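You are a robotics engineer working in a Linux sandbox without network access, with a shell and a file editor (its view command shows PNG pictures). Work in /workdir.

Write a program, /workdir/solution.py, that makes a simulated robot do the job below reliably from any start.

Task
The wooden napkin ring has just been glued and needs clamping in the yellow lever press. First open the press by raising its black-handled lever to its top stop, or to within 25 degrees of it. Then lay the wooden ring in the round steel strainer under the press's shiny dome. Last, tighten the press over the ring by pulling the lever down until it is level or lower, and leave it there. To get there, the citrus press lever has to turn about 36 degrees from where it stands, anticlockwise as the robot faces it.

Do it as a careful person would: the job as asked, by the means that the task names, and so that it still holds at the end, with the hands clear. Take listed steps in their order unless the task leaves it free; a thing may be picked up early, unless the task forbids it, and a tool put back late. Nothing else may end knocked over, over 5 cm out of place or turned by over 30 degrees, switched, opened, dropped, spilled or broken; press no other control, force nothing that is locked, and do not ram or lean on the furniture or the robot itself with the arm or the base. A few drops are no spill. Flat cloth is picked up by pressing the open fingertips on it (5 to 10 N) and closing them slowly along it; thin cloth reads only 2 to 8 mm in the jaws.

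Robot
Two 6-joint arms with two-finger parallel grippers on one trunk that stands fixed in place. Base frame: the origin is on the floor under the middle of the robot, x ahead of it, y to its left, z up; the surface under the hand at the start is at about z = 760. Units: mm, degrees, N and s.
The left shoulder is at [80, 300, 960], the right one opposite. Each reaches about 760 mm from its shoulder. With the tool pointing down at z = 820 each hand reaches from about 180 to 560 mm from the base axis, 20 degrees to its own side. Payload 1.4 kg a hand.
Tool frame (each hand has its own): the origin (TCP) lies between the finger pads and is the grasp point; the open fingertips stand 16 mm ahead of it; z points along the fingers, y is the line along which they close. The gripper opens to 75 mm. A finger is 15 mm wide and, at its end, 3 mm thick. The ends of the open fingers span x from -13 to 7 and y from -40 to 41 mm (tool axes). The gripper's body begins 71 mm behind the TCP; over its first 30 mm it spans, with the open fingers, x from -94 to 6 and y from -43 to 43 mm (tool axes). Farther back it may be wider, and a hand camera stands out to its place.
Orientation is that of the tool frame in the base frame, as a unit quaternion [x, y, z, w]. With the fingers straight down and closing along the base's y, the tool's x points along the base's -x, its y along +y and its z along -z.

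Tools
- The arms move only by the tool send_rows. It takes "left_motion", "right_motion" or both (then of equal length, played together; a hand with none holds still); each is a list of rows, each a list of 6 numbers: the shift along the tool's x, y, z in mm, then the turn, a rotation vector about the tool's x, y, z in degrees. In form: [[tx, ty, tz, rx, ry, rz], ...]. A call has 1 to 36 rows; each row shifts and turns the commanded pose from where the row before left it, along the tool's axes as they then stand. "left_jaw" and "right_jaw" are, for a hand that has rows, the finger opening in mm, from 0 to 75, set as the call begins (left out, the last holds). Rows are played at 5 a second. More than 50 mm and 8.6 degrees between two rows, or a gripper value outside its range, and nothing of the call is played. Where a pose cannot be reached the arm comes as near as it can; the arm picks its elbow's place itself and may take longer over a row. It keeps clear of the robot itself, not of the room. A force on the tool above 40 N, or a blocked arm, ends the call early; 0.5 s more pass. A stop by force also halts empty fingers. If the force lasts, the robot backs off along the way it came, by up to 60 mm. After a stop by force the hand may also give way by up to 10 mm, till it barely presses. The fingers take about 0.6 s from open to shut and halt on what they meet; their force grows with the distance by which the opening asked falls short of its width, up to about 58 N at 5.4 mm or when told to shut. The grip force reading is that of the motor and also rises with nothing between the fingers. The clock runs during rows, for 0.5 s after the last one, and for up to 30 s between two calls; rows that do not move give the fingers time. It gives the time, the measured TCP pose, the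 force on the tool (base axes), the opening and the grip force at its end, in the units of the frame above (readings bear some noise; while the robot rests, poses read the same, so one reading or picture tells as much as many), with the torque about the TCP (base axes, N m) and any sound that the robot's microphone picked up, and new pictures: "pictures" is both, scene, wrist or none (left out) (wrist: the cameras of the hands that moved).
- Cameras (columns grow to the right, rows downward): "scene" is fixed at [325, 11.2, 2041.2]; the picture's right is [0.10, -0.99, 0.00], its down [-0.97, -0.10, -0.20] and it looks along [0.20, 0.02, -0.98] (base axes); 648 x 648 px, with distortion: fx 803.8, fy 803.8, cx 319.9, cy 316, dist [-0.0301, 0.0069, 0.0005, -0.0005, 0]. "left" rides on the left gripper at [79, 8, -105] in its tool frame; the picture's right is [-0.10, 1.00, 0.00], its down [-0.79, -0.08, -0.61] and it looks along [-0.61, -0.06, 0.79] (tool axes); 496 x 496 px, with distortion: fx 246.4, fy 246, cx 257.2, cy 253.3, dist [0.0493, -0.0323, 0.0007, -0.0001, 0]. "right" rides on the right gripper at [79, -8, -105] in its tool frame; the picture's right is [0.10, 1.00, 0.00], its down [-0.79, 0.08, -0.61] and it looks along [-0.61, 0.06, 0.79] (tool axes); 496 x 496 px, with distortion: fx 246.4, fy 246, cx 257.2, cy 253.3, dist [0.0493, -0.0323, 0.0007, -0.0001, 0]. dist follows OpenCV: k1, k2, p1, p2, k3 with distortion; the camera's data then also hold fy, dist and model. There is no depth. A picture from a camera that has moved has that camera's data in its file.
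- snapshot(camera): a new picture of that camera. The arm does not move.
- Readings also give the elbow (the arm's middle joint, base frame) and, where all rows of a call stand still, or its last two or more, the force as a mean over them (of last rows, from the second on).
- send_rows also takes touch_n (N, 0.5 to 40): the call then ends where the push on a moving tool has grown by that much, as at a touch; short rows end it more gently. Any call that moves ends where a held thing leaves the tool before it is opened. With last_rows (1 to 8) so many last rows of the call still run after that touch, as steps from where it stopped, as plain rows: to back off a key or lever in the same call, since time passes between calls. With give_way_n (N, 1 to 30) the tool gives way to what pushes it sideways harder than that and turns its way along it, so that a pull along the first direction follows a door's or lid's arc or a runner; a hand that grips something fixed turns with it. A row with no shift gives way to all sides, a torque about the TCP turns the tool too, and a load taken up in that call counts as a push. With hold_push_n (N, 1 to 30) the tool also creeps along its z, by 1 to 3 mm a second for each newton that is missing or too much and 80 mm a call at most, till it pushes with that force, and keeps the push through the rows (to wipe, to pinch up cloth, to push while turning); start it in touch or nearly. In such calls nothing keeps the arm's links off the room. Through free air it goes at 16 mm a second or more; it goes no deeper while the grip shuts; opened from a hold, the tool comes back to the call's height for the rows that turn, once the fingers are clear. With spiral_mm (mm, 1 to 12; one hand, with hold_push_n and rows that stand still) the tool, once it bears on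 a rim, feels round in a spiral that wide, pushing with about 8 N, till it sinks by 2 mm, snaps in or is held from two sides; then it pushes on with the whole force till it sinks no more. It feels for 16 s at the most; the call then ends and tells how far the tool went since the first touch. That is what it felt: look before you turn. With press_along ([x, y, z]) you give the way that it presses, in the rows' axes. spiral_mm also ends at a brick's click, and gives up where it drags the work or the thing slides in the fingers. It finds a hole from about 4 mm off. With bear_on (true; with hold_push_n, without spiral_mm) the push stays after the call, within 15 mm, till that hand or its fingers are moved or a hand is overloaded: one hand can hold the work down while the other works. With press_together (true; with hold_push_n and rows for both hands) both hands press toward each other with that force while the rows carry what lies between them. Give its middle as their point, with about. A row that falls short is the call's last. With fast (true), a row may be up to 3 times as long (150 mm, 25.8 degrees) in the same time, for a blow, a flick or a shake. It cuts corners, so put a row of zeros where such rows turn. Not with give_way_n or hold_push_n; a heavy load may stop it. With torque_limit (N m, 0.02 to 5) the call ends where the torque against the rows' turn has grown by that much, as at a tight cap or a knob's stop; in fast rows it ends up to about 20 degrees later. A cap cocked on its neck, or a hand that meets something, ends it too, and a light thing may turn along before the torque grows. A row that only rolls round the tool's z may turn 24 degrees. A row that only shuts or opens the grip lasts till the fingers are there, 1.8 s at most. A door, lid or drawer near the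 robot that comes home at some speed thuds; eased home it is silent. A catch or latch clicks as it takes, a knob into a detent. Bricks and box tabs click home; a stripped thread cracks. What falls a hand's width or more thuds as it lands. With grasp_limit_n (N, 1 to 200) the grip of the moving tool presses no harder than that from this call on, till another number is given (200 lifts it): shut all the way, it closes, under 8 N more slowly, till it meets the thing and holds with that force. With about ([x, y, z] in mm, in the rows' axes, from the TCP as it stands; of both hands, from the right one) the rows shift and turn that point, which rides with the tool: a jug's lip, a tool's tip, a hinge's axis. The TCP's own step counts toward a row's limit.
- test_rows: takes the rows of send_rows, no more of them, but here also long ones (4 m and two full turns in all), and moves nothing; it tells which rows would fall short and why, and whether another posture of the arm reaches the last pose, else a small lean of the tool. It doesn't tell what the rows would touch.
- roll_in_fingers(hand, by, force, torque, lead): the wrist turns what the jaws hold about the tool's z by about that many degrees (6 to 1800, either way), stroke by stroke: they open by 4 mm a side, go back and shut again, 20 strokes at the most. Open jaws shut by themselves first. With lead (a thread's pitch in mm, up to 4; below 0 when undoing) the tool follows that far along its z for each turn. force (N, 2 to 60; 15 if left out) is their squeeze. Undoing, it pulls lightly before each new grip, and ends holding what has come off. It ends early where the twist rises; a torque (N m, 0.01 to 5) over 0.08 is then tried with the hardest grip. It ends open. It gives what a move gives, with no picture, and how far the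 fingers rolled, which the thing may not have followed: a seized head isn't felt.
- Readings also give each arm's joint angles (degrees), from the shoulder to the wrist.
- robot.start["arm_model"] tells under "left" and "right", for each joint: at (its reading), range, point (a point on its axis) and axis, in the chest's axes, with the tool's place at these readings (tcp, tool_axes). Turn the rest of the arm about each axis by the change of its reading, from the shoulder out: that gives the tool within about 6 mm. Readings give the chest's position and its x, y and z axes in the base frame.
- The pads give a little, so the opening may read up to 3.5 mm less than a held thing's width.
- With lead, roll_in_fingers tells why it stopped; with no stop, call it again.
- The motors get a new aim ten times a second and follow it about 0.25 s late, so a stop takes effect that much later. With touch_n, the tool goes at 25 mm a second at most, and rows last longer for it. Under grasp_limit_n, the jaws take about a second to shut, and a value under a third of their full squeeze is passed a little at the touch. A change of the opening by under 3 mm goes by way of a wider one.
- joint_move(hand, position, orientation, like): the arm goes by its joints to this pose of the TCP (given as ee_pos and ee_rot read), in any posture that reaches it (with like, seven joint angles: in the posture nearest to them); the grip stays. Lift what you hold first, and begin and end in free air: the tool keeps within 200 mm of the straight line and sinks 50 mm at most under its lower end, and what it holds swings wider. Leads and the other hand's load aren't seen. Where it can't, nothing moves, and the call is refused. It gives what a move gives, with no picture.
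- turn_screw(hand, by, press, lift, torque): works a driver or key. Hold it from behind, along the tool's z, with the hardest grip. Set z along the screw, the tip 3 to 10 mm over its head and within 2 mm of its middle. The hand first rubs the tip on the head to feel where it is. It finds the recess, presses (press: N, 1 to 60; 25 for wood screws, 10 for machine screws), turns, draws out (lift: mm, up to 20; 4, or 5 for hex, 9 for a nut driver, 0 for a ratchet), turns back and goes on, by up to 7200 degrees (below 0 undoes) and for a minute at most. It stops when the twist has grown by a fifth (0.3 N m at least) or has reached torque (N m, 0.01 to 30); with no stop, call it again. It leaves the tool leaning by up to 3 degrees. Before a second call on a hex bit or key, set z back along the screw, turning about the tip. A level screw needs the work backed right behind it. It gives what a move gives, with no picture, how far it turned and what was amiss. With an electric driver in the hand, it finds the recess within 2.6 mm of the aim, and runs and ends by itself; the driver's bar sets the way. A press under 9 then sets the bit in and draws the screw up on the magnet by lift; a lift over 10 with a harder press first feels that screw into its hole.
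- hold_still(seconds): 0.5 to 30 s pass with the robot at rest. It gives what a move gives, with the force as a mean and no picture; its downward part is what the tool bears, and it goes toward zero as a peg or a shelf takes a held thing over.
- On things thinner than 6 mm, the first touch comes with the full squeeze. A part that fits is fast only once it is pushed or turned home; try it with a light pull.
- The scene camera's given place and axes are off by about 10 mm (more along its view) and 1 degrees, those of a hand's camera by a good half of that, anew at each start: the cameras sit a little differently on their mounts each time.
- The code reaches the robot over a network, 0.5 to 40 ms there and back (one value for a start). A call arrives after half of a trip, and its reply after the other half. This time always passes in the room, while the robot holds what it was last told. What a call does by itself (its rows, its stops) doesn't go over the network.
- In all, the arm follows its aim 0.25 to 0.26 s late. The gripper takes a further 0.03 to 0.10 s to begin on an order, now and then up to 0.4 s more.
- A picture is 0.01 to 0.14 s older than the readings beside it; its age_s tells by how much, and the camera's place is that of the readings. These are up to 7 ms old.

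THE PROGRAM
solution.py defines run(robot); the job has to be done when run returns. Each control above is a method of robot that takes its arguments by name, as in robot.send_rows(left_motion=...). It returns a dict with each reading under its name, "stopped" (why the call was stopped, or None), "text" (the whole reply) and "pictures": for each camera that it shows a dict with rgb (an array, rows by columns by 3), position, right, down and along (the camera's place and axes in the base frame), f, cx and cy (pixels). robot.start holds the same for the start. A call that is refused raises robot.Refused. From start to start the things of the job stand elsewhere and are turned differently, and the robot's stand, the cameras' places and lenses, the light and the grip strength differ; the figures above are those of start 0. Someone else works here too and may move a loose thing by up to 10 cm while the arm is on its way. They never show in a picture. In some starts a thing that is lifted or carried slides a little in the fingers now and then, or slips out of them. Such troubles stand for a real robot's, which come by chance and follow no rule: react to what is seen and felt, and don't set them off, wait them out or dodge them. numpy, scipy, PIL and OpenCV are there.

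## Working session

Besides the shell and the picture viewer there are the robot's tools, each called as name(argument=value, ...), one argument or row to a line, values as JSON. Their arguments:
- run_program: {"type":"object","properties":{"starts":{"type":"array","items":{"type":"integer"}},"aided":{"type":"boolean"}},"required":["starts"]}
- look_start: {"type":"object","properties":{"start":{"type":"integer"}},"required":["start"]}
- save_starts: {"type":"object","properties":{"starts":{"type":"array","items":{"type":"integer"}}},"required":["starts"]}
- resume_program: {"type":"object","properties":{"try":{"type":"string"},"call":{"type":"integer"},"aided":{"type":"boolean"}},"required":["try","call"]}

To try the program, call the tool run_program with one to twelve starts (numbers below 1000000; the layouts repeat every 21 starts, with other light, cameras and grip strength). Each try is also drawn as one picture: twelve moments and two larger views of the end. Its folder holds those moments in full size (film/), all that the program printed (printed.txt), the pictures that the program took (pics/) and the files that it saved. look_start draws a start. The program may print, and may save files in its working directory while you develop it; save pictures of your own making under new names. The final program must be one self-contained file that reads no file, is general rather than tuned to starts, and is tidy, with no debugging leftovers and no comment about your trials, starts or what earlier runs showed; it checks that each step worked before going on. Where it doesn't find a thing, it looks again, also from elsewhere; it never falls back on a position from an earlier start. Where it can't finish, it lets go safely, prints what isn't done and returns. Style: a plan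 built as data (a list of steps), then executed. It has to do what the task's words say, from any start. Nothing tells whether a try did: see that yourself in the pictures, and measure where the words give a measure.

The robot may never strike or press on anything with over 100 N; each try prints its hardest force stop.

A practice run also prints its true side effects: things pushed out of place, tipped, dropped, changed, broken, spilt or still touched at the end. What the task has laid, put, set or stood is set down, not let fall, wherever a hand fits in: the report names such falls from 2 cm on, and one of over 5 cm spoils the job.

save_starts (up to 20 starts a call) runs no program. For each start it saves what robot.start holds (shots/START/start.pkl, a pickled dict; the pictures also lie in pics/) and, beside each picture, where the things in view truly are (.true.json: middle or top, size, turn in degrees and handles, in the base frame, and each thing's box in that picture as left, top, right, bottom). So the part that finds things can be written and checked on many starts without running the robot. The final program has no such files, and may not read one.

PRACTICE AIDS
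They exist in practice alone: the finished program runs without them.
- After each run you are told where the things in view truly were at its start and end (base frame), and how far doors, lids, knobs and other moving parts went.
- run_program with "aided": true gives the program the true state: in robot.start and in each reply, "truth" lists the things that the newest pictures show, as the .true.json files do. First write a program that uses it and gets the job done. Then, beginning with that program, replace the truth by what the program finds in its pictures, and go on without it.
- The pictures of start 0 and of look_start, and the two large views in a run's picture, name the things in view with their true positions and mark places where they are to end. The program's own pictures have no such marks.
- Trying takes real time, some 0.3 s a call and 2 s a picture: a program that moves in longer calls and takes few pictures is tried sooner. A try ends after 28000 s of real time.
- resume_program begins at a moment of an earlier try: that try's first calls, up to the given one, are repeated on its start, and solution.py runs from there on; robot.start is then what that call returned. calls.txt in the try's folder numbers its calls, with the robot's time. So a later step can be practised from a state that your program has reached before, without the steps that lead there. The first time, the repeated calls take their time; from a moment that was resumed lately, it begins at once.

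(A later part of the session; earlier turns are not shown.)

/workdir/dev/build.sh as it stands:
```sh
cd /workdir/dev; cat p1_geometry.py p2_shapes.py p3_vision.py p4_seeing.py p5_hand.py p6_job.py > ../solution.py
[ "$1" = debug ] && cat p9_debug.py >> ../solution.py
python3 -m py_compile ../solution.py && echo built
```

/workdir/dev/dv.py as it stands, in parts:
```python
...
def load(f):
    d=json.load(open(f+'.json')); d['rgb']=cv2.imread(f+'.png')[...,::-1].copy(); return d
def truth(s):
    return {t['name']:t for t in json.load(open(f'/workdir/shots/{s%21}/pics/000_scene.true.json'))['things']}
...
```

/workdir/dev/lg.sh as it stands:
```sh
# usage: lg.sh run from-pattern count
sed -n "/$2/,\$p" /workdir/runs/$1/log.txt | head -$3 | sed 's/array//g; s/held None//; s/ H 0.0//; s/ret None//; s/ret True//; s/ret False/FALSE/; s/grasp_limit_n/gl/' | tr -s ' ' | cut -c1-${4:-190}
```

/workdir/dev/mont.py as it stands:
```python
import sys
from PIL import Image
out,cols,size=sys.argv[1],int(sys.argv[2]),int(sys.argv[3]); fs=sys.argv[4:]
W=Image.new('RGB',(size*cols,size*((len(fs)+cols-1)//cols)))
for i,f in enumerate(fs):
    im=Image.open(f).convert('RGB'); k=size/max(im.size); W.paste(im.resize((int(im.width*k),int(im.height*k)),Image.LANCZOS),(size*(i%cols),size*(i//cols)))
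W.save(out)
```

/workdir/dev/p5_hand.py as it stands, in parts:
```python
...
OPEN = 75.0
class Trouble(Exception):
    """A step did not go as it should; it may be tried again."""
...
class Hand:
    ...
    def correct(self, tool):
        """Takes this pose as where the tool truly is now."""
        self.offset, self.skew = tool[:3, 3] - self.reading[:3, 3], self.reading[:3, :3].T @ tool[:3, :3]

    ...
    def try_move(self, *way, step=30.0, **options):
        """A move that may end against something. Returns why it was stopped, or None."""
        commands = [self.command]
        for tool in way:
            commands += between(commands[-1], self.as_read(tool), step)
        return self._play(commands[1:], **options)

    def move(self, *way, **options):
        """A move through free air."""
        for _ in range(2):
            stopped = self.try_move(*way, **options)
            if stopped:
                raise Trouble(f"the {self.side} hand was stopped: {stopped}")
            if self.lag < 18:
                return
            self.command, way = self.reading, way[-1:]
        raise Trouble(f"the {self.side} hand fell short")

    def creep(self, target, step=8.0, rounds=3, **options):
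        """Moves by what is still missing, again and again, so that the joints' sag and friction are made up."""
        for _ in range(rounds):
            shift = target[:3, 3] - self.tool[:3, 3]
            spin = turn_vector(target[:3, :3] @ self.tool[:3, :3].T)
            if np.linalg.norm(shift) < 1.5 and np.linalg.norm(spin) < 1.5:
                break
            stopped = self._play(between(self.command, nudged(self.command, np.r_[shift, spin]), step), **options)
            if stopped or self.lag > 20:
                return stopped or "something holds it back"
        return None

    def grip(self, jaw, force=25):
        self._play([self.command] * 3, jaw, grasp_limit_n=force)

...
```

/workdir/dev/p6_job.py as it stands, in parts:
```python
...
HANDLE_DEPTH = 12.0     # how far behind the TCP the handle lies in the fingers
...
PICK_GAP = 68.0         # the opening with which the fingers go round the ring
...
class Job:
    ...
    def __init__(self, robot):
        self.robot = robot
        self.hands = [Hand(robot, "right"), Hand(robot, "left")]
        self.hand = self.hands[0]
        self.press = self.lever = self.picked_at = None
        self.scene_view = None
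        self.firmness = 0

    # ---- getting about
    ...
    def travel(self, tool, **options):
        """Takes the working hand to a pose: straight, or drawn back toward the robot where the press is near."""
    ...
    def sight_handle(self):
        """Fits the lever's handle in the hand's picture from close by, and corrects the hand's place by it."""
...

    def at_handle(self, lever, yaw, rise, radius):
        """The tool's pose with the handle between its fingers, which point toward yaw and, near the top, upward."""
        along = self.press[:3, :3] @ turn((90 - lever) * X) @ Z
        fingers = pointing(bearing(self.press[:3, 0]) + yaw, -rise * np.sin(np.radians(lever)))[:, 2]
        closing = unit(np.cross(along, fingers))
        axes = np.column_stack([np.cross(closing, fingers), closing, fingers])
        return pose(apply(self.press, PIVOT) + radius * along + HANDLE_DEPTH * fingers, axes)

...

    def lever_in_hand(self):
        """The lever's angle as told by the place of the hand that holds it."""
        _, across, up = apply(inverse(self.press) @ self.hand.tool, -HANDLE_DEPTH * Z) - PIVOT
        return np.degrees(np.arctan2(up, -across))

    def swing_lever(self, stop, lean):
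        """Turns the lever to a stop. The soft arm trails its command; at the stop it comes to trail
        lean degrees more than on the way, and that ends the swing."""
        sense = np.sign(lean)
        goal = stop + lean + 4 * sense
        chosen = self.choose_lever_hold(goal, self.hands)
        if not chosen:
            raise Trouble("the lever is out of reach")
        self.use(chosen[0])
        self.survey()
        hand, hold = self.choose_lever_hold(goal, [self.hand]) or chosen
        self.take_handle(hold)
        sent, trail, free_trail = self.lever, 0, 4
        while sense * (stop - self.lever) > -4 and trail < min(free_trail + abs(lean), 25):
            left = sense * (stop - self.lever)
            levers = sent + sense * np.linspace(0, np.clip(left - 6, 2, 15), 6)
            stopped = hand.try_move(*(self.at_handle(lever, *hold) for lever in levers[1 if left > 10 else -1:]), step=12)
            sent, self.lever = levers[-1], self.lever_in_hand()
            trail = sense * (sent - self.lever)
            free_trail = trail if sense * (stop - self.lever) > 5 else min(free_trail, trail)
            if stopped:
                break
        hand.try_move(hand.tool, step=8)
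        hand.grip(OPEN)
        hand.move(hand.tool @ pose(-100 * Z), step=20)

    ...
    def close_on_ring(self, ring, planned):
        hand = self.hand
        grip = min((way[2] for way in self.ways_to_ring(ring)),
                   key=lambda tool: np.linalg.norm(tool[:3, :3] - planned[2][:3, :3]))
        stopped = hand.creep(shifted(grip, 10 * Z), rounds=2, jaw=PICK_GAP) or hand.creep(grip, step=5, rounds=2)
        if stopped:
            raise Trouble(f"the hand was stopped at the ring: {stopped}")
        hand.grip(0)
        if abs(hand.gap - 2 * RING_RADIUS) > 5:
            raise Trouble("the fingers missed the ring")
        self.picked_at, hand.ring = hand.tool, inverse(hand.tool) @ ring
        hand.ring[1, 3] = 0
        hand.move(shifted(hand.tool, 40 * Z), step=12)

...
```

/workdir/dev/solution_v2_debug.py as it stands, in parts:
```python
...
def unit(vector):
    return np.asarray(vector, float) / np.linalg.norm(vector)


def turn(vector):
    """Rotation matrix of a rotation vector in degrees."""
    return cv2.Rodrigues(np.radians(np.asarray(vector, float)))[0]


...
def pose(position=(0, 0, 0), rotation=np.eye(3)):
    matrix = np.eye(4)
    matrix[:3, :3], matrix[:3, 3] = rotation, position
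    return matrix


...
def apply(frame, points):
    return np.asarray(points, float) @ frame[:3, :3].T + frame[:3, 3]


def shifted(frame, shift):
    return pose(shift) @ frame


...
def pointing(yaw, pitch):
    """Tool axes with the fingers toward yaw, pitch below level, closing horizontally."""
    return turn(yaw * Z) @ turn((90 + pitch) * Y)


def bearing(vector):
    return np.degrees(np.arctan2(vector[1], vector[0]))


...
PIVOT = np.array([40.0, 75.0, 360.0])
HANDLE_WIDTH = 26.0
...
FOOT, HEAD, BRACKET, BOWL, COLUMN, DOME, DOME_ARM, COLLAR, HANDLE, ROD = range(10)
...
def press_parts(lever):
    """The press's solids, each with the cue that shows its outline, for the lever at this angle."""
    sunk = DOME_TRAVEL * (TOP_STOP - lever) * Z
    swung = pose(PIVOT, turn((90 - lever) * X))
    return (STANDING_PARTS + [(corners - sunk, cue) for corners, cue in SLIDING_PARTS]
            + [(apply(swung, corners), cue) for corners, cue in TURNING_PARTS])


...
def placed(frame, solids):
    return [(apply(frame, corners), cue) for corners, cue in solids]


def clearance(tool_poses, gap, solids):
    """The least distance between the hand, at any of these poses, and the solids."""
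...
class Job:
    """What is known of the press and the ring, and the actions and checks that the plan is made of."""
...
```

```bash
cd /workdir/dev && python3 - <<'EOF'
def rep(a,b):
    global s
    assert s.count(a)==1,(s.count(a),a)
    s=s.replace(a,b)
s=open('p5_hand.py').read()
rep('''            if stopped or self.lag > 20:
                return stopped or "something holds it back"
''','''            if stopped:
                return stopped
''')
open('p5_hand.py','w').write(s)
s=open('p6_job.py').read()
rep('''        stopped = hand.creep(shifted(grip, 10 * Z), rounds=2, jaw=PICK_GAP) or hand.creep(grip, step=5, rounds=2)
''','''        stopped = (hand.creep(shifted(grip, 10 * Z), rounds=2, jaw=PICK_GAP, touch_n=22)
                   or hand.creep(grip, step=5, rounds=2, touch_n=22))
''')
open('p6_job.py','w').write(s)
EOF
bash build.sh debug; cat summ.py
```

```text
built
import sys,re,glob,json,numpy as np
for d in sys.argv[1:]:
    s=int(d.rstrip('/').split('start')[1]); L=open(d+'/log.txt').read().split('\n')
    T={t['name']:t for t in json.load(open(f'/workdir/shots/{s%21}/pics/000_scene.true.json'))['things']} if s%21<20 else None
    rel=np.array(T['napkin ring']['centre'][:2])-T['citrus press']['centre'][:2] if T else np.zeros(2)
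    seen=[np.array(m.group(1).split(','),float)[:2]-rel for l in L if 'sight_ring' in l and (m:=re.search(r'ret \(array\(\[(.*?)\]',l))]
    sup=lambda k:min([float(m.group(1)) for l in L if k in l and (m:=re.search(r'sup ([\d.]+)',l))] or [9])
    lev=[m.group(1) for l in L if 'sight_press' in l and (m:=re.search(r'lever (\S+)',l))]
    print(s,'ring',[tuple(x.round().astype(int).tolist()) for x in seen],'sup p/h/r/hr',sup('sight_press'),sup('sight_handle'),sup('sight_ring'),sup('sight_held'),'lev',lev[0],lev[1],lev[-1],[l.split()[3] for l in L if 'in strainer' in l],'stops',sum('stopped in' in l for l in L))
```

run_program(
  starts=[35,37,33,23,25,29],
)

```text
start 35: the program ran to its end; ended at 161 s after 78 calls; force stops 0; side effects: none; picture: runs/013_start35/film.png
truly, at the start (base frame, mm): citrus press lever middle [631.0, -26.0, 1202.0], turned to 46.3 degrees (shut 0.0, open 100.0); napkin ring middle [569.0, -218.0, 774.0], turned -51.0 degrees; press strainer top [591.0, -35.0, 906.0], turned 0.0 degrees; shop towel middle [457.0, 223.0, 769.0], its own corners [[499.0, 244.0, 761.0], [517.0, 325.0, 762.0], [345.0, 251.0, 748.0], [394.0, 132.0, 762.0]], 60% lying open; gray battery pack middle [550.0, 450.0, 789.0], turned -95.0 degrees; hose clamp middle [691.0, -227.0, 766.0], turned 90.0 degrees; citrus press middle [591.0, 0.0, 952.0], turned 0.0 degrees; teal battery pack middle [540.0, 600.0, 789.0], turned -95.0 degrees; axial fan middle [720.0, -430.0, 930.0], turned -180.0 degrees; press cup middle [591.0, -6.0, 1001.0], slid to 51.0 (shut 0.0, open 110.0)
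truly, at the end (base frame, mm): citrus press lever middle [629.0, -33.0, 1190.0], turned to 52.8 degrees (shut 0.0, open 100.0); napkin ring middle [569.0, -218.0, 774.0], turned -51.0 degrees; press strainer top [590.0, -34.0, 906.0], turned 0.0 degrees; shop towel middle [457.0, 223.0, 769.0], its own corners [[499.0, 244.0, 761.0], [517.0, 325.0, 762.0], [345.0, 251.0, 748.0], [394.0, 132.0, 762.0]], 60% lying open; gray battery pack middle [550.0, 450.0, 789.0], turned -95.0 degrees; teal battery pack middle [540.0, 600.0, 789.0], turned -95.0 degrees
truly, parts that move: citrus press lever turns from 0 (shut) to 100 (open) degrees: 46.3 at the start, 46.3 to 52.8 on the way, 52.8 at the end; press cup slides from 0 (shut) to 110 (open) mm: 51 at the start, 51 to 58.1 on the way, 58.1 at the end; axial fan dial turns from 0 (shut) to 90 (open) degrees: 0 at the start, 0 to 0 on the way, 0 at the end
done: move the hands out of the way
done: find the press
trouble with 'raise the lever to its top stop': the hand met something on its way to the handle
not yet: raise the lever to its top stop
trouble with 'raise the lever to its top stop': the hand met something on its way to the handle
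not yet: raise the lever to its top stop
trouble with 'raise the lever to its top stop': the hand met something on its way to the handle
not yet: raise the lever to its top stop
trouble with 'raise the lever to its top stop': the hand met something on its way to the handle
not yet: raise the lever to its top stop
not done: raise the lever to its top stop; pick up the ring; lay the ring in the strainer; pull the lever down to level or lower; move the hands clear

start 37: the program ran to its end; ended at 135 s after 95 calls; force stops 0; side effects: none; picture: runs/013_start37/film.png
truly, at the start (base frame, mm): citrus press lever middle [540.0, -86.0, 1202.0], turned to 46.3 degrees (shut 0.0, open 100.0); napkin ring middle [406.0, -326.0, 774.0], turned 72.0 degrees; press strainer top [500.0, -95.0, 906.0], turned 0.0 degrees; shop towel middle [457.0, 223.0, 769.0], its own corners [[499.0, 244.0, 761.0], [517.0, 325.0, 762.0], [345.0, 251.0, 748.0], [394.0, 132.0, 762.0]], 60% lying open; hose clamp middle [600.0, -287.0, 766.0], turned 90.0 degrees; gray battery pack middle [550.0, 450.0, 789.0], turned -95.0 degrees; citrus press middle [500.0, -60.0, 952.0], turned 0.0 degrees; press cup middle [500.0, -66.0, 1001.0], slid to 51.0 (shut 0.0, open 110.0); fan rotor middle [720.0, -420.0, 935.0], turned to 0.0 degrees (shut 0.0, open 360.0); axial fan middle [720.0, -430.0, 930.0], turned -180.0 degrees; teal battery pack middle [540.0, 600.0, 789.0], turned -95.0 degrees
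truly, at the end (base frame, mm): citrus press lever middle [540.0, -115.0, 1116.0], turned to 87.4 degrees (shut 0.0, open 100.0); napkin ring middle [506.0, -105.0, 920.0], turned 100.0 degrees; press strainer top [500.0, -95.0, 906.0], turned 0.0 degrees; gray battery pack middle [550.0, 450.0, 789.0], turned -95.0 degrees; shop towel middle [457.0, 223.0, 769.0], its own corners [[499.0, 244.0, 761.0], [517.0, 325.0, 762.0], [345.0, 251.0, 748.0], [394.0, 132.0, 762.0]], 60% lying open; teal battery pack middle [540.0, 600.0, 789.0], turned -95.0 degrees; press cup middle [500.0, -66.0, 956.0], slid to 96.1 (shut 0.0, open 110.0); hose clamp middle [600.0, -287.0, 766.0], turned 90.0 degrees
truly, parts that move: citrus press lever turns from 0 (shut) to 100 (open) degrees: 46.3 at the start, -0 to 87.5 on the way, 87.4 at the end; press cup slides from 0 (shut) to 110 (open) mm: 51 at the start, -0 to 96.2 on the way, 96.1 at the end; fan rotor turns from 0 (shut) to 360 (open) degrees: 0 at the start, 0 to 0 on the way, 0 at the end; axial fan dial turns from 0 (shut) to 90 (open) degrees: 0 at the start, 0 to 0 on the way, 0 at the end
done: move the hands out of the way
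done: find the press
done: raise the lever to its top stop
done: pick up the ring
done: lay the ring in the strainer
done: pull the lever down to level or lower
done: move the hands clear

start 33: the program ran to its end; ended at 140 s after 97 calls; force stops 0; side effects: none; picture: runs/013_start33/film.png
truly, at the start (base frame, mm): citrus press lever middle [635.0, -76.0, 1202.0], turned to 46.3 degrees (shut 0.0, open 100.0); napkin ring middle [569.0, -202.0, 774.0], turned -174.0 degrees; press strainer top [595.0, -85.0, 906.0], turned 0.0 degrees; shop towel middle [507.0, 173.0, 769.0], its own corners [[549.0, 194.0, 761.0], [567.0, 275.0, 762.0], [395.0, 201.0, 748.0], [444.0, 82.0, 762.0]], 60% lying open; gray battery pack middle [600.0, 400.0, 789.0], turned -95.0 degrees; hose clamp middle [695.0, -277.0, 766.0], turned 90.0 degrees; teal battery pack middle [590.0, 550.0, 789.0], turned -95.0 degrees; citrus press middle [595.0, -50.0, 952.0], turned 0.0 degrees; press cup middle [595.0, -56.0, 1001.0], slid to 51.0 (shut 0.0, open 110.0); fan rotor middle [770.0, -470.0, 935.0], turned to 0.0 degrees (shut 0.0, open 360.0); axial fan middle [770.0, -480.0, 930.0], turned -180.0 degrees
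truly, at the end (base frame, mm): citrus press lever middle [635.0, -105.0, 1116.0], turned to 87.4 degrees (shut 0.0, open 100.0); napkin ring middle [594.0, -98.0, 920.0], turned -169.0 degrees; press strainer top [595.0, -85.0, 906.0], turned 0.0 degrees; gray battery pack middle [600.0, 400.0, 789.0], turned -95.0 degrees; teal battery pack middle [590.0, 550.0, 789.0], turned -95.0 degrees; shop towel middle [507.0, 173.0, 769.0], its own corners [[549.0, 194.0, 761.0], [567.0, 275.0, 762.0], [395.0, 201.0, 748.0], [444.0, 82.0, 762.0]], 60% lying open
truly, parts that move: citrus press lever turns from 0 (shut) to 100 (open) degrees: 46.3 at the start, -0 to 87.5 on the way, 87.4 at the end; press cup slides from 0 (shut) to 110 (open) mm: 51 at the start, -0 to 96.2 on the way, 96.1 at the end; fan rotor turns from 0 (shut) to 360 (open) degrees: 0 at the start, 0 to 0 on the way, 0 at the end; axial fan dial turns from 0 (shut) to 90 (open) degrees: 0 at the start, 0 to 0 on the way, 0 at the end
done: move the hands out of the way
done: find the press
done: raise the lever to its top stop
done: pick up the ring
done: lay the ring in the strainer
done: pull the lever down to level or lower
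done: move the hands clear

start 23: the program ran to its end; ended at 147 s after 99 calls; force stops 0; side effects: none; picture: runs/013_start23/film.png
truly, at the start (base frame, mm): citrus press lever middle [622.0, -26.0, 1202.0], turned to 46.3 degrees (shut 0.0, open 100.0); napkin ring middle [527.0, -280.0, 774.0], turned -149.0 degrees; press strainer top [582.0, -35.0, 906.0], turned 0.0 degrees; shop towel middle [507.0, 223.0, 769.0], its own corners [[549.0, 244.0, 761.0], [567.0, 325.0, 762.0], [395.0, 251.0, 748.0], [444.0, 132.0, 762.0]], 60% lying open; gray battery pack middle [600.0, 450.0, 789.0], turned -95.0 degrees; hose clamp middle [682.0, -227.0, 766.0], turned 90.0 degrees; citrus press middle [582.0, 0.0, 952.0], turned 0.0 degrees; press cup middle [582.0, -6.0, 1001.0], slid to 51.0 (shut 0.0, open 110.0); teal battery pack middle [590.0, 600.0, 789.0], turned -95.0 degrees; fan rotor middle [770.0, -420.0, 935.0], turned to 0.0 degrees (shut 0.0, open 360.0); axial fan middle [770.0, -430.0, 930.0], turned -180.0 degrees
truly, at the end (base frame, mm): citrus press lever middle [623.0, -54.0, 1116.0], turned to 87.4 degrees (shut 0.0, open 100.0); napkin ring middle [584.0, -46.0, 920.0], turned -125.0 degrees; press strainer top [583.0, -34.0, 906.0], turned 0.0 degrees; shop towel middle [507.0, 223.0, 769.0], its own corners [[549.0, 244.0, 761.0], [567.0, 325.0, 762.0], [395.0, 251.0, 748.0], [444.0, 132.0, 762.0]], 60% lying open; gray battery pack middle [600.0, 450.0, 789.0], turned -95.0 degrees
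truly, parts that move: citrus press lever turns from 0 (shut) to 100 (open) degrees: 46.3 at the start, -0 to 87.4 on the way, 87.4 at the end; press cup slides from 0 (shut) to 110 (open) mm: 51 at the start, -0 to 96.2 on the way, 96.1 at the end; fan rotor turns from 0 (shut) to 360 (open) degrees: 0 at the start, 0 to 0 on the way, 0 at the end; axial fan dial turns from 0 (shut) to 90 (open) degrees: 0 at the start, 0 to 0 on the way, 0 at the end
done: move the hands out of the way
done: find the press
done: raise the lever to its top stop
done: pick up the ring
done: lay the ring in the strainer
done: pull the lever down to level or lower
done: move the hands clear

start 25: the program ran to its end; ended at 134 s after 93 calls; force stops 0; side effects: none; picture: runs/013_start25/film.png
truly, at the start (base frame, mm): citrus press lever middle [590.0, -97.0, 1202.0], turned to 46.3 degrees (shut 0.0, open 100.0); napkin ring middle [476.0, -258.0, 774.0], turned -20.0 degrees; press strainer top [550.0, -106.0, 906.0], turned 0.0 degrees; shop towel middle [507.0, 223.0, 769.0], its own corners [[549.0, 244.0, 761.0], [567.0, 325.0, 762.0], [395.0, 251.0, 748.0], [444.0, 132.0, 762.0]], 60% lying open; gray battery pack middle [600.0, 450.0, 789.0], turned -95.0 degrees; hose clamp middle [650.0, -298.0, 766.0], turned 90.0 degrees; citrus press middle [550.0, -71.0, 952.0], turned 0.0 degrees; press cup middle [550.0, -77.0, 1001.0], slid to 51.0 (shut 0.0, open 110.0); teal battery pack middle [590.0, 600.0, 789.0], turned -95.0 degrees; fan rotor middle [770.0, -420.0, 935.0], turned to 0.0 degrees (shut 0.0, open 360.0); axial fan middle [770.0, -430.0, 930.0], turned -180.0 degrees
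truly, at the end (base frame, mm): citrus press lever middle [590.0, -126.0, 1116.0], turned to 87.4 degrees (shut 0.0, open 100.0); napkin ring middle [553.0, -120.0, 920.0], turned -6.0 degrees; press strainer top [550.0, -106.0, 906.0], turned 0.0 degrees; shop towel middle [507.0, 223.0, 769.0], its own corners [[549.0, 244.0, 761.0], [567.0, 325.0, 762.0], [395.0, 251.0, 748.0], [444.0, 132.0, 762.0]], 60% lying open; gray battery pack middle [600.0, 450.0, 789.0], turned -95.0 degrees; press cup middle [550.0, -77.0, 956.0], slid to 96.1 (shut 0.0, open 110.0); teal battery pack middle [590.0, 600.0, 789.0], turned -95.0 degrees
truly, parts that move: citrus press lever turns from 0 (shut) to 100 (open) degrees: 46.3 at the start, -0 to 87.4 on the way, 87.4 at the end; press cup slides from 0 (shut) to 110 (open) mm: 51 at the start, -0 to 96.2 on the way, 96.1 at the end; fan rotor turns from 0 (shut) to 360 (open) degrees: 0 at the start, 0 to 0 on the way, 0 at the end; axial fan dial turns from 0 (shut) to 90 (open) degrees: 0 at the start, 0 to 0 on the way, 0 at the end
done: move the hands out of the way
done: find the press
done: raise the lever to its top stop
done: pick up the ring
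done: lay the ring in the strainer
done: pull the lever down to level or lower
done: move the hands clear

start 29: the program ran to its end; ended at 144 s after 99 calls; force stops 0; side effects: none; picture: runs/013_start29/film.png
truly, at the start (base frame, mm): citrus press lever middle [551.0, 74.0, 1202.0], turned to 46.3 degrees (shut 0.0, open 100.0); napkin ring middle [472.0, -89.0, 774.0], turned 29.0 degrees; press strainer top [511.0, 65.0, 906.0], turned 0.0 degrees; shop towel middle [407.0, 323.0, 769.0], its own corners [[449.0, 344.0, 761.0], [467.0, 425.0, 762.0], [295.0, 351.0, 748.0], [344.0, 232.0, 762.0]], 60% lying open; citrus press middle [511.0, 100.0, 952.0], turned 0.0 degrees; press cup middle [511.0, 94.0, 1001.0], slid to 51.0 (shut 0.0, open 110.0); axial fan middle [670.0, -330.0, 930.0], turned -180.0 degrees; gray battery pack middle [500.0, 550.0, 789.0], turned -95.0 degrees; hose clamp middle [611.0, -127.0, 766.0], turned 90.0 degrees; axial fan dial middle [670.0, -330.0, 1109.0], turned to 0.0 degrees (shut 0.0, open 90.0)
truly, at the end (base frame, mm): citrus press lever middle [551.0, 45.0, 1116.0], turned to 87.4 degrees (shut 0.0, open 100.0); napkin ring middle [511.0, 60.0, 920.0], turned 61.0 degrees; press strainer top [511.0, 65.0, 906.0], turned 0.0 degrees; shop towel middle [407.0, 323.0, 769.0], its own corners [[449.0, 344.0, 761.0], [467.0, 425.0, 762.0], [295.0, 351.0, 748.0], [344.0, 232.0, 762.0]], 60% lying open; gray battery pack middle [500.0, 550.0, 789.0], turned -95.0 degrees; press cup middle [511.0, 94.0, 956.0], slid to 96.1 (shut 0.0, open 110.0); citrus press middle [511.0, 100.0, 952.0], turned 0.0 degrees; axial fan dial middle [670.0, -330.0, 1109.0], turned to 0.0 degrees (shut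 0.0, open 90.0); fan rotor middle [670.0, -320.0, 935.0], turned to 0.0 degrees (shut 0.0, open 360.0); axial fan middle [670.0, -330.0, 930.0], turned -180.0 degrees
truly, parts that move: citrus press lever turns from 0 (shut) to 100 (open) degrees: 46.3 at the start, -0 to 87.4 on the way, 87.4 at the end; press cup slides from 0 (shut) to 110 (open) mm: 51 at the start, -0 to 96.2 on the way, 96.1 at the end; axial fan dial turns from 0 (shut) to 90 (open) degrees: 0 at the start, 0 to 0 on the way, 0 at the end; fan rotor turns from 0 (shut) to 360 (open) degrees: 0 at the start, 0 to 0 on the way, 0 at the end
done: move the hands out of the way
done: find the press
done: raise the lever to its top stop
done: pick up the ring
done: lay the ring in the strainer
done: pull the lever down to level or lower
done: move the hands clear
```

```bash
cd /workdir/dev; bash lg.sh 013_start35 "hold" 45 260
```

```text
 > hold ('left', (-32, 30, 190), 16)
4 use r t9.8 n 1 [ 251.3 -422.5 1023. ] lag [ 1.3 -2.5 3. ] 0.9 F [0.5 0.7 0.5] gap 75.0 el 124.3 
5 survey l t14.0 n 16 [ 420.6 9.2 1140.7] lag [0.8 2.4 0.7] 0.8 F [-4.5 5.4 -8. ] gap 75.0 el 49.3 
6 sight_press l t14.7 n 1 [ 421.1 8.8 1140.8] lag [1.3 2. 0.8] 0.8 F [-2.6 3.9 -4.6] gap 75.0 el 49.2 
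 > 1 sight_press left sup 0.85 n 2 H 0.79 off [ 2.2 -4.2 -5.3] skew [0. 1.8 1.2] lever 39.6 
 > hold ('left', (-32, 30, 190), 18)
8 take_handle l t19.9 n 13 [ 569. -37.7 1218.3] lag [-2. 0.8 -2.5] 0.8 F [-3.2 1.7 0.3] gap 75.0 el 88.5 {'left_jaw': 75.0} 
9 sight_handle l t20.6 n 1 [ 569.1 -37.3 1219.1] lag [-1.9 1.2 -1.7] 0.6 F [-3.5 2.9 -1.4] gap 75.0 el 88.4 
 > 2 sight_handle left sup 1.0 n 3 H 1.0 off [ 7.1 -14.6 -10.6] skew [0.9 1. 1.8] lever 39.6 
11 take_handle l t22.0 n 3 [ 594.5 -42.4 1235.7] lag [-3.5 5.8 -3.5] 2.8 F [-16.9 8. -4.2] gap 75.0 el 75.5 
12 take_handle l t24.5 n 5 [ 636.5 -59.1 1258.5] lag [-1.5 14.2 2.9] 5.1 F [-7.1 3.4 -1.2] gap 75.0 el 46.8 {'touch_n': 20} 
13 back_off l t25.6 n 3 [ 633. -71.9 1262.6] lag [-5. 1.4 7. ] 0.5 F [-6.5 3.8 -1.2] gap 75.0 el 46.8 {'gl': 25, 'left_jaw': 75.0} 
14 back_off l t28.1 n 10 [ 565.8 -28.4 1231.7] lag [ 5.1 -1.7 -6. ] 1.0 F [ 6.1 -4.1 1.8] gap 75.0 el 88.1 
15 back_off l t32.8 n 20 [ 245.8 432.5 1029.7] lag [ 2.9 -2.1 -0.9] 0.1 F [-1.3 -1.7 -4.2] gap 75.0 el 122.3 {'left_jaw': 75.0} 
17 survey l t38.7 n 16 [ 419.9 11. 1142.2] lag [2.1 2.8 2.2] 0.8 F [-7.4 7.7 -9.5] gap 75.0 el 48.7 
18 sight_press l t39.5 n 1 [ 420.3 10.7 1142.5] lag [2.5 2.5 2.5] 0.8 F [-3.1 3.5 -5. ] gap 75.0 el 48.4 
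 > 3 sight_press left sup 0.84 n 2 H 0.74 off [ 1.8 -3.2 -5.2] skew [0.1 1.7 1.4] lever 34.7 
20 back_off l t40.9 n 3 [ 420.2 10.6 1142.6] lag [2.4 2.4 2.6] 0.8 F [-3. 3.7 -5. ] gap 75.0 el 48.4 {'gl': 25, 'left_jaw': 75.0} 
21 back_off l t44.7 n 16 [ 249.8 422.3 1026.3] lag [ 1.6 -0.9 1.1] 0.4 F [ 0.7 -3.7 -1.7] gap 75.0 el 124.5 {'left_jaw': 75.0} 
 > hold ('left', (-32, 30, 190), 15)
23 survey l t52.7 n 16 [ 420.2 10.5 1144.4] lag [2.4 2.3 4.4] 1.1 F [-5.9 6.6 -8.2] gap 75.0 el 48.5 
24 sight_press l t53.4 n 1 [ 420.3 10.4 1144.6] lag [2.5 2.2 4.6] 1.1 F [-3.3 3.4 -4.6] gap 75.0 el 48.5 
 > 4 sight_press left sup 0.84 n 2 H 0.79 off [ 0.9 -3.8 -5.2] skew [-0.1 1.7 1.3] lever 34.7 
 > hold ('left', (-32, 30, 190), 18)
26 take_handle l t58.1 n 13 [ 568.3 -45.6 1209.2] lag [-1.1 1.1 -1.4] 0.7 F [-3. 3. -0.6] gap 75.0 el 87.8 {'left_jaw': 75.0} 
27 sight_handle l t58.8 n 1 [ 568.2 -45.3 1211.5] lag [-1.2 1.4 0.9] 0.4 F [-3.8 2.6 -1. ] gap 75.0 el 87.5 
 > 5 sight_handle left sup 1.0 n 3 H 1.0 off [ 7.1 -14.8 -10.9] skew [0.9 0.6 2. ] lever 34.7 
29 take_handle l t60.1 n 3 [ 593. -51.1 1227.1] lag [-2.7 4.9 -0.9] 2.0 F [-13.8 8.7 -4.6] gap 75.0 el 75.1 
30 take_handle l t62.6 n 5 [ 642. -53.9 1233.6] lag [ 5.7 27.3 -9.1] 9.4 F [-18.4 10.6 -4.7] gap 75.0 el 47.6 {'touch_n': 20} 
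31 back_off l t63.8 n 3 [ 642. -53.8 1233.7] lag [ 5.7 27.4 -9. ] 9.5 F [-16.4 8.6 -4.4] gap 75.0 el 47.6 {'gl': 25, 'left_jaw': 75.0} 
32 back_off l t66.5 n 11 [ 567.9 -19.7 1211.6] lag [ 6.5 -0.4 -5.9] 0.9 F [ 5.3 -4.9 2. ] gap 75.0 el 86.4 
33 back_off l t71.0 n 20 [ 244.1 432.9 1028.3] lag [ 1.2 -1.9 -2.6] 0.2 F [ 0.3 -1.3 -4.2] gap 75.0 el 122.5 {'left_jaw': 75.0} 
35 survey l t76.5 n 16 [ 420.1 10.4 1143.8] lag [2.2 2.3 3.8] 0.9 F [-5. 6.3 -6.6] gap 75.0 el 47.7 
36 sight_press l t77.3 n 1 [ 420.2 10.3 1143.6] lag [2.3 2.2 3.6] 0.8 F [-3.8 5.2 -5.5] gap 75.0 el 47.8 
 > 6 sight_press left sup 0.84 n 2 H 0.79 off [ 1.3 -3.4 -5.1] skew [-0.1 1.7 1.3] lever 34.4 
38 back_off l t78.9 n 3 [ 420.2 10.2 1143.6] lag [2.3 2.1 3.6] 0.8 F [-3.3 4.1 -5.7] gap 75.0 el 47.7 {'gl': 25, 'left_jaw': 75.0} 
39 back_off l t82.7 n 16 [ 249.6 423.9 1026.9] lag [0.9 0.5 1.8] 0.5 F [ 1.4 -2.9 -1.2] gap 75.0 el 124.2 {'left_jaw': 75.0} 
 > hold ('left', (-32, 30, 190), 15)
41 survey l t90.3 n 16 [ 420.1 10.2 1143. ] lag [2.3 2.1 3. ] 0.9 F [-5.6 6.5 -8.2] gap 75.0 el 48.8 
42 sight_press l t91.0 n 1 [ 420.2 10.1 1143.2] lag [2.4 2. 3.2] 0.9 F [-2.8 3.6 -4.8] gap 75.0 el 48.5 
 > 7 sight_press left sup 0.84 n 2 H 0.76 off [ 1.1 -3.8 -5. ] skew [-0. 1.7 1.3] lever 34.4 
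 > hold ('left', (-32, 30, 190), 18)
44 take_handle l t95.4 n 13 [ 568.1 -46.5 1207.7] lag [-1.1 0.9 -1.9] 0.7 F [-3.7 2.8 -2.3] gap 75.0 el 87.9 {'left_jaw': 75.0} 
45 sight_handle l t96.1 n 1 [ 568.2 -46.4 1207.6] lag [-1. 1. -2.] 0.7 F [-4.1 2.9 -1.4] gap 75.0 el 87.9 
 > 8 sight_handle left sup 1.0 n 3 H 1.0 off [ 6.4 -14.8 -11.3] skew [0.9 0.7 1.9] lever 34.4 
```

```bash
cd /workdir/runs/013_start35 && ls film pics | tr '\n' ' '; python3 ../../dev/mont.py /workdir/m.png 3 500 film/01*.png film/04*.png film/05*.png fit02.jpg fit05.jpg fit01.jpg
```

```text
film: 00_0s.png 01_20s.png 02_33s.png 03_45s.png 04_58s.png 05_71s.png 06_83s.png 07_103s.png 08_119s.png 09_128s.png 10_146s.png 11_161s.png  pics: 000_left.json 000_left.png 000_right.json 000_right.png 000_scene.json 000_scene.png 003_scene.json 003_scene.png 008_left.json 008_left.png 012_left.json 012_left.png 020_scene.json 020_scene.png 024_left.json 024_left.png 028_scene.json 028_scene.png 032_left.json 032_left.png 036_left.json 036_left.png 044_scene.json 044_scene.png 048_left.json 048_left.png 052_scene.json 052_scene.png 056_left.json 056_left.png 060_left.json 060_left.png 067_scene.json 067_scene.png 071_left.json 071_left.png 075_scene.json 075_scene.png 079_left.json 079_left.png 082_left.json 082_left.png 090_scene.json 090_scene.png 093_left.json 093_left.png 097_scene.json 097_scene.png 
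```

View /workdir/m.png

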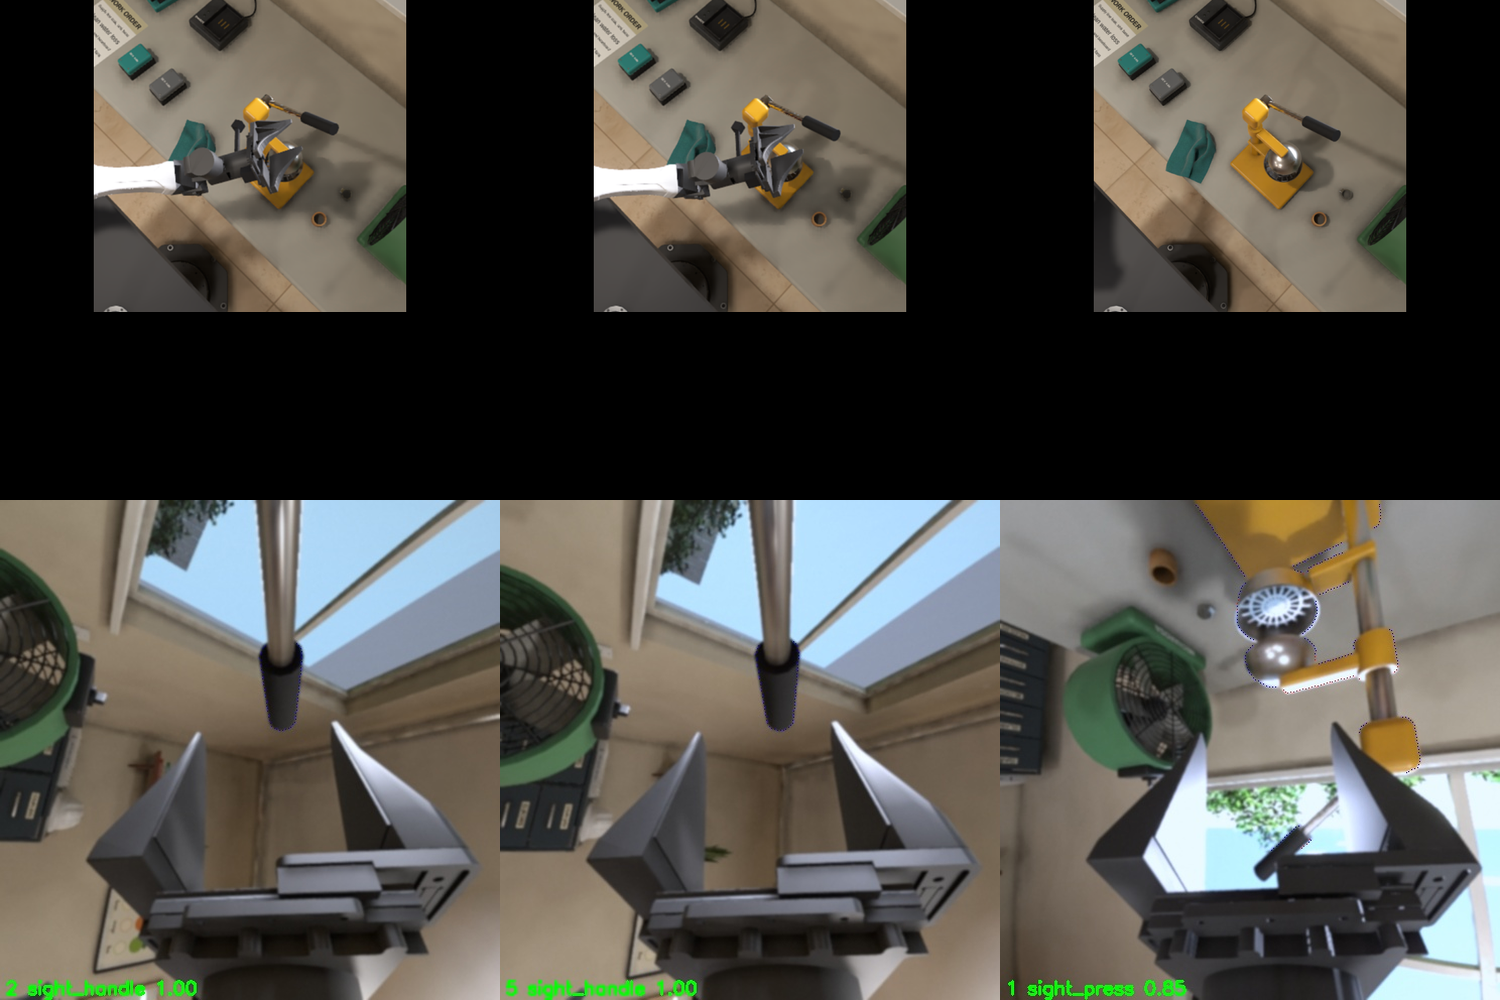

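```bash
cd /workdir/dev && cat > t15.py <<'EOF'
for f in ('p1_geometry','p2_shapes','p3_vision','p4_seeing','p5_hand','p6_job','dv'): exec(open(f+'.py').read())
class R: pass
s=14
r=R(); r.start=pickle.load(open(f'../shots/{s}/start.pkl','rb')); T=truth(s)
j=Job(r); j.press=pose((*T['citrus press']['centre'][:2],760))
for hold in [(-32,30,190),(-32,30,203),(-32,23,203),(-24,30,200),(-24,15,180),(-12,23,190),(0,15,180),(0,23,190),(0,30,203),(12,23,190),(32,30,190)]:
  print(hold)
  for l in (39,85,-2):
    t=j.at_handle(l,*hold)
    print('  ',l,[round(clearance([t@pose(-d*Z)],OPEN,placed(j.press,press_parts(l))[:HANDLE])) for d in range(100,-1,-10)],'rod',round(clearance([t@pose(-d*Z) for d in (0,20)],OPEN,placed(j.press,press_parts(l))[ROD:])))
EOF
python3 t15.py; python3 zoom.py 2>&1 | head -3; cat zoom.py
```

```text
(-32, 30, 190)
   39 [26, 19, 13, 7, 5, 8, 6, 6, 9, 14, 19] rod 16
   85 [41, 32, 24, 18, 12, 12, 14, 11, 13, 15, 20] rod 23
   -2 [41, 32, 24, 18, 12, 12, 14, 11, 12, 15, 20] rod 22
(-32, 30, 203)
   39 [28, 22, 16, 13, 15, 15, 13, 15, 19, 24, 30] rod 16
   85 [41, 34, 28, 22, 23, 24, 22, 23, 25, 28, 33] rod 23
   -2 [41, 34, 28, 23, 22, 24, 22, 22, 24, 28, 33] rod 22
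(-32, 23, 203)
   39 [37, 30, 24, 18, 17, 19, 17, 17, 20, 25, 30] rod 20
   85 [65, 58, 51, 44, 40, 39, 40, 40, 40, 40, 41] rod 33
   -2 [41, 34, 28, 23, 22, 24, 22, 22, 24, 28, 33] rod 22
(-24, 30, 200)
   39 [49, 42, 35, 28, 24, 25, 26, 24, 25, 27, 31] rod 26
   85 [42, 35, 30, 24, 21, 23, 23, 21, 23, 25, 30] rod 24
   -2 [68, 61, 54, 47, 40, 39, 39, 39, 39, 39, 39] rod 39
(-24, 15, 180)
   39 [64, 56, 47, 39, 32, 26, 19, 19, 20, 18, 19] rod 29
   85 [86, 78, 70, 61, 54, 47, 40, 37, 36, 35, 36] rod 31
   -2 [65, 56, 47, 40, 33, 26, 21, 21, 21, 21, 21] rod 30
(-12, 23, 190)
   39 [83, 75, 68, 61, 54, 48, 41, 38, 38, 38, 38] rod 37
   85 [67, 59, 52, 45, 38, 32, 30, 31, 31, 30, 31] rod 35
   -2 [105, 97, 89, 81, 72, 64, 58, 56, 54, 52, 51] rod 38
(0, 15, 180)
   39 [119, 111, 103, 94, 86, 76, 69, 61, 53, 47, 46] rod 32
   85 [91, 83, 75, 68, 60, 53, 45, 40, 39, 38, 38] rod 31
   -2 [112, 110, 107, 104, 101, 92, 83, 76, 72, 69, 65] rod 33
(0, 23, 190)
   39 [113, 105, 97, 89, 80, 74, 66, 58, 54, 52, 50] rod 39
   85 [68, 61, 54, 48, 41, 34, 33, 33, 33, 33, 33] rod 37
   -2 [116, 113, 111, 108, 105, 96, 89, 86, 82, 78, 74] rod 43
(0, 30, 203)
   39 [110, 102, 93, 87, 79, 72, 66, 63, 61, 60, 58] rod 50
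   85 [49, 43, 37, 31, 28, 29, 30, 28, 29, 31, 36] rod 26
   -2 [120, 119, 116, 114, 110, 105, 101, 98, 94, 90, 86] rod 56
(12, 23, 190)
   39 [138, 129, 122, 113, 105, 96, 88, 83, 79, 74, 70] rod 43
   85 [72, 65, 59, 51, 43, 38, 35, 36, 36, 36, 36] rod 35
   -2 [121, 119, 117, 116, 112, 109, 107, 106, 105, 102, 100] rod 38
(32, 30, 190)
   39 [137, 130, 122, 118, 116, 115, 113, 112, 110, 106, 100] rod 38
   85 [58, 49, 42, 35, 28, 23, 24, 24, 23, 24, 24] rod 30
   -2 [127, 127, 125, 124, 121, 119, 117, 115, 113, 109, 105] rod 36
Traceback (most recent call last):
  File "/workdir/dev/zoom.py", line 12, in <module>
    f=sys.argv[1]; a=list(map(int,sys.argv[2:7]))
import sys,cv2,numpy as np
def zoom(im,x0,y0,x1,y1,k,grid=20):
    z=cv2.resize(im[y0:y1,x0:x1],None,fx=k,fy=k,interpolation=cv2.INTER_CUBIC)
    if grid:
        for x in range(-(-x0//grid)*grid,x1,grid):
            X=int((x-x0+.5)*k); cv2.line(z,(X,0),(X,8),(0,0,255),1); cv2.putText(z,str(x),(X-12,20),0,.4,(0,0,255),1)
            for y in range(-(-y0//grid)*grid,y1,grid): cv2.circle(z,(X,int((y-y0+.5)*k)),1,(0,0,255),-1)
        for y in range(-(-y0//grid)*grid,y1,grid):
            Y=int((y-y0+.5)*k); cv2.putText(z,str(y),(2,Y+4),0,.4,(0,0,255),1)
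    return z
if __name__=='__main__':
    f=sys.argv[1]; a=list(map(int,sys.argv[2:7]))
    cv2.imwrite('/workdir/m.png',zoom(cv2.imread(f),*a))
```

```bash
cd /workdir/dev && python3 - <<'EOF'
def rep(a,b):
    global s
    assert s.count(a)==1,(s.count(a),a)
    s=s.replace(a,b)
s=open('p6_job.py').read()
a=s.index('    def at_handle'); b=s.index('    def lever_in_hand')
s=s[:a]+'''    def at_handle(self, lever, yaw, rise, radius, out=0):
        """The tool's pose with the handle between its fingers, which point toward yaw and, near the top, upward;
        or that pose drawn out square to the handle."""
        along = self.press[:3, :3] @ turn((90 - lever) * X) @ Z
        fingers = pointing(bearing(self.press[:3, 0]) + yaw, -rise * np.sin(np.radians(lever)))[:, 2]
        closing = unit(np.cross(along, fingers))
        place = apply(self.press, PIVOT) + radius * along + HANDLE_DEPTH * fingers - out * np.cross(closing, along)
        return pose(place, np.column_stack([np.cross(closing, fingers), closing, fingers]))

    def choose_lever_hold(self, goal, hands):
        """The hand, and its hold on the handle, that follow the lever to the goal with most ease and room, or None."""
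        stages = [(self.lever, 90), (self.lever, 30), *((lever, 0) for lever in np.linspace(self.lever, goal, 5)), (goal, 90)]
        parts = [placed(self.press, press_parts(lever))[:HANDLE] for lever, _ in stages]
        choices = []
        for hand, yaw, rise, radius in itertools.product(hands, (0, 12, 24, 32), (0, 15, 23, 30), (180, 190, 203)):
            hold = (-hand.outward * yaw, rise, radius)
            way = [self.at_handle(lever, *hold, out) for lever, out in stages]
            ease = hand.ease(way)
            room = min(clearance([tool], OPEN, solids) for tool, solids in zip(way, parts)) if ease >= 0 else 0
            if room > 15:
                merit = min(ease, 18) + min(room, 28) + 0.2 * min(room, 40) - 0.1 * (yaw + rise) + 2 * (hand is self.hand)
                choices.append((merit - 8 * self.holds_tried[hand, yaw, radius], hand, hold))
        return max(choices, key=lambda choice: choice[0])[1:] if choices else None

    def take_handle(self, hold):
        """Closes the working hand on the lever's handle."""
        hand, there = self.hand, self.at_handle(self.lever, *hold)
        self.holds_tried[hand, abs(hold[0]), hold[2]] += 1
        self.travel(self.at_handle(self.lever, *hold, 90), jaw=OPEN)
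        if not self.sight_handle():
            raise Trouble("the lever's handle is not where it was seen")
        hand.move(self.at_handle(self.lever, *hold, 50), step=15)
        if hand.try_move(there, step=10, touch_n=20) or hand.lag > 15:
            raise Trouble("the hand met something on its way to the handle")
        hand.grip(0, force=12)
        if abs(hand.gap - HANDLE_WIDTH) > 6 or hand.lag > 25:
            raise Trouble("the fingers missed the lever's handle")
        hand.correct(there)
        self.holds_tried.clear()

'''+s[b:]
rep("        hand.move(hand.tool @ pose(-100 * Z), step=20)","        hand.move(self.at_handle(self.lever, *hold, 90), step=20)")
rep("        self.firmness = 0\n","        self.holds_tried = collections.Counter()\n        self.firmness = 0\n")
open('p6_job.py','w').write(s)
EOF
cat > t10.py <<'EOF'
for f in ('p1_geometry','p2_shapes','p3_vision','p4_seeing','p5_hand','p6_job','dv'): exec(open(f+'.py').read())
import time
class R: pass
def rep(j,g):
    h,ho=j.choose_lever_hold(g,j.hands); L=np.linspace(j.lever,g,9)
    return (h.side[0],ho,'e',round(h.ease([j.at_handle(l,*ho) for l in L])),'r',round(min(clearance([j.at_handle(l,*ho,o) for o in (0,15,30,45,60,90)],75,placed(j.press,press_parts(l))[:HANDLE]) for l in L)),'rod',round(min(clearance([j.at_handle(l,*ho)],75,placed(j.press,press_parts(l))[ROD:]) for l in L)))
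for s in range(20):
    r=R(); r.start=pickle.load(open(f'../shots/{s}/start.pkl','rb')); T=truth(s); t=time.time()
    j=Job(r); j.press=pose((*T['citrus press']['centre'][:2],760)); j.lever=39
    o=[rep(j,92.3)]; j.lever=85.3; o.append(rep(j,-13))
    print(s,j.press[:2,3],*[str(x).replace('np.float64','').replace("'",'') for x in o],round(time.time()-t,1))
EOF
python3 t10.py
```

```text
0 [557.  50.] (l, (0, 15, 180), e, 22, r, 38, rod, 31) (l, (0, 15, 190), e, 13, r, 47, rod, 37) 6.6
1 [500. -80.] (r, (0, 15, 190), e, 33, r, 46, rod, 37) (r, (0, 0, 180), e, 9, r, 58, rod, 33) 7.9
2 [582.   0.] (l, (-32, 30, 203), e, 20, r, 24, rod, 14) (l, (-32, 23, 203), e, 11, r, 26, rod, 20) 5.7
3 [550.   4.] (l, (-12, 15, 180), e, 20, r, 30, rod, 30) (l, (-12, 15, 190), e, 11, r, 38, rod, 36) 7.0
4 [550. -71.] (r, (12, 15, 190), e, 18, r, 47, rod, 36) (r, (0, 15, 203), e, 8, r, 59, rod, 49) 6.3
5 [ 550. -110.] (r, (0, 15, 190), e, 23, r, 46, rod, 37) (r, (0, 15, 203), e, 9, r, 59, rod, 49) 6.0
6 [532. 150.] (l, (0, 0, 180), e, 37, r, 57, rod, 33) (l, (0, 23, 203), e, 14, r, 45, rod, 41) 7.1
7 [537.   0.] (l, (-12, 15, 190), e, 18, r, 37, rod, 36) (l, (-12, 23, 203), e, 12, r, 39, rod, 37) 7.5
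8 [511. 100.] (l, (0, 0, 180), e, 35, r, 57, rod, 33) (l, (0, 30, 203), e, 16, r, 36, rod, 26) 6.9
9 [507. 100.] (l, (0, 0, 180), e, 37, r, 57, rod, 33) (l, (0, 30, 203), e, 16, r, 36, rod, 26) 6.7
10 [506.   0.] (r, (24, 15, 190), e, 19, r, 47, rod, 38) (l, (0, 23, 190), e, 15, r, 33, rod, 36) 8.5
11 [492.   0.] (l, (-12, 0, 180), e, 23, r, 43, rod, 31) (l, (0, 23, 190), e, 16, r, 33, rod, 36) 8.5
12 [595. -50.] (r, (32, 30, 190), e, 14, r, 21, rod, 24) (r, (12, 23, 190), e, 8, r, 36, rod, 35) 5.8
13 [515.   0.] (r, (24, 15, 180), e, 20, r, 37, rod, 31) (l, (0, 15, 180), e, 13, r, 38, rod, 31) 9.0
14 [591.   0.] (l, (-32, 30, 203), e, 13, r, 24, rod, 14) (l, (-32, 30, 203), e, 11, r, 24, rod, 15) 6.1
15 [500. -53.] (r, (0, 15, 190), e, 24, r, 46, rod, 37) (r, (12, 0, 180), e, 9, r, 68, rod, 31) 9.2
16 [500. -60.] (r, (0, 15, 190), e, 26, r, 46, rod, 37) (r, (12, 0, 180), e, 9, r, 68, rod, 31) 8.4
17 [500.  16.] (l, (-12, 0, 180), e, 26, r, 43, rod, 31) (l, (0, 30, 203), e, 18, r, 36, rod, 26) 10.0
18 [459. -50.] (r, (12, 0, 180), e, 17, r, 65, rod, 31) (l, (-12, 30, 203), e, 18, r, 33, rod, 24) 9.3
19 [550. -67.] (r, (12, 15, 180), e, 22, r, 37, rod, 30) (r, (0, 15, 203), e, 8, r, 59, rod, 49) 6.5
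```

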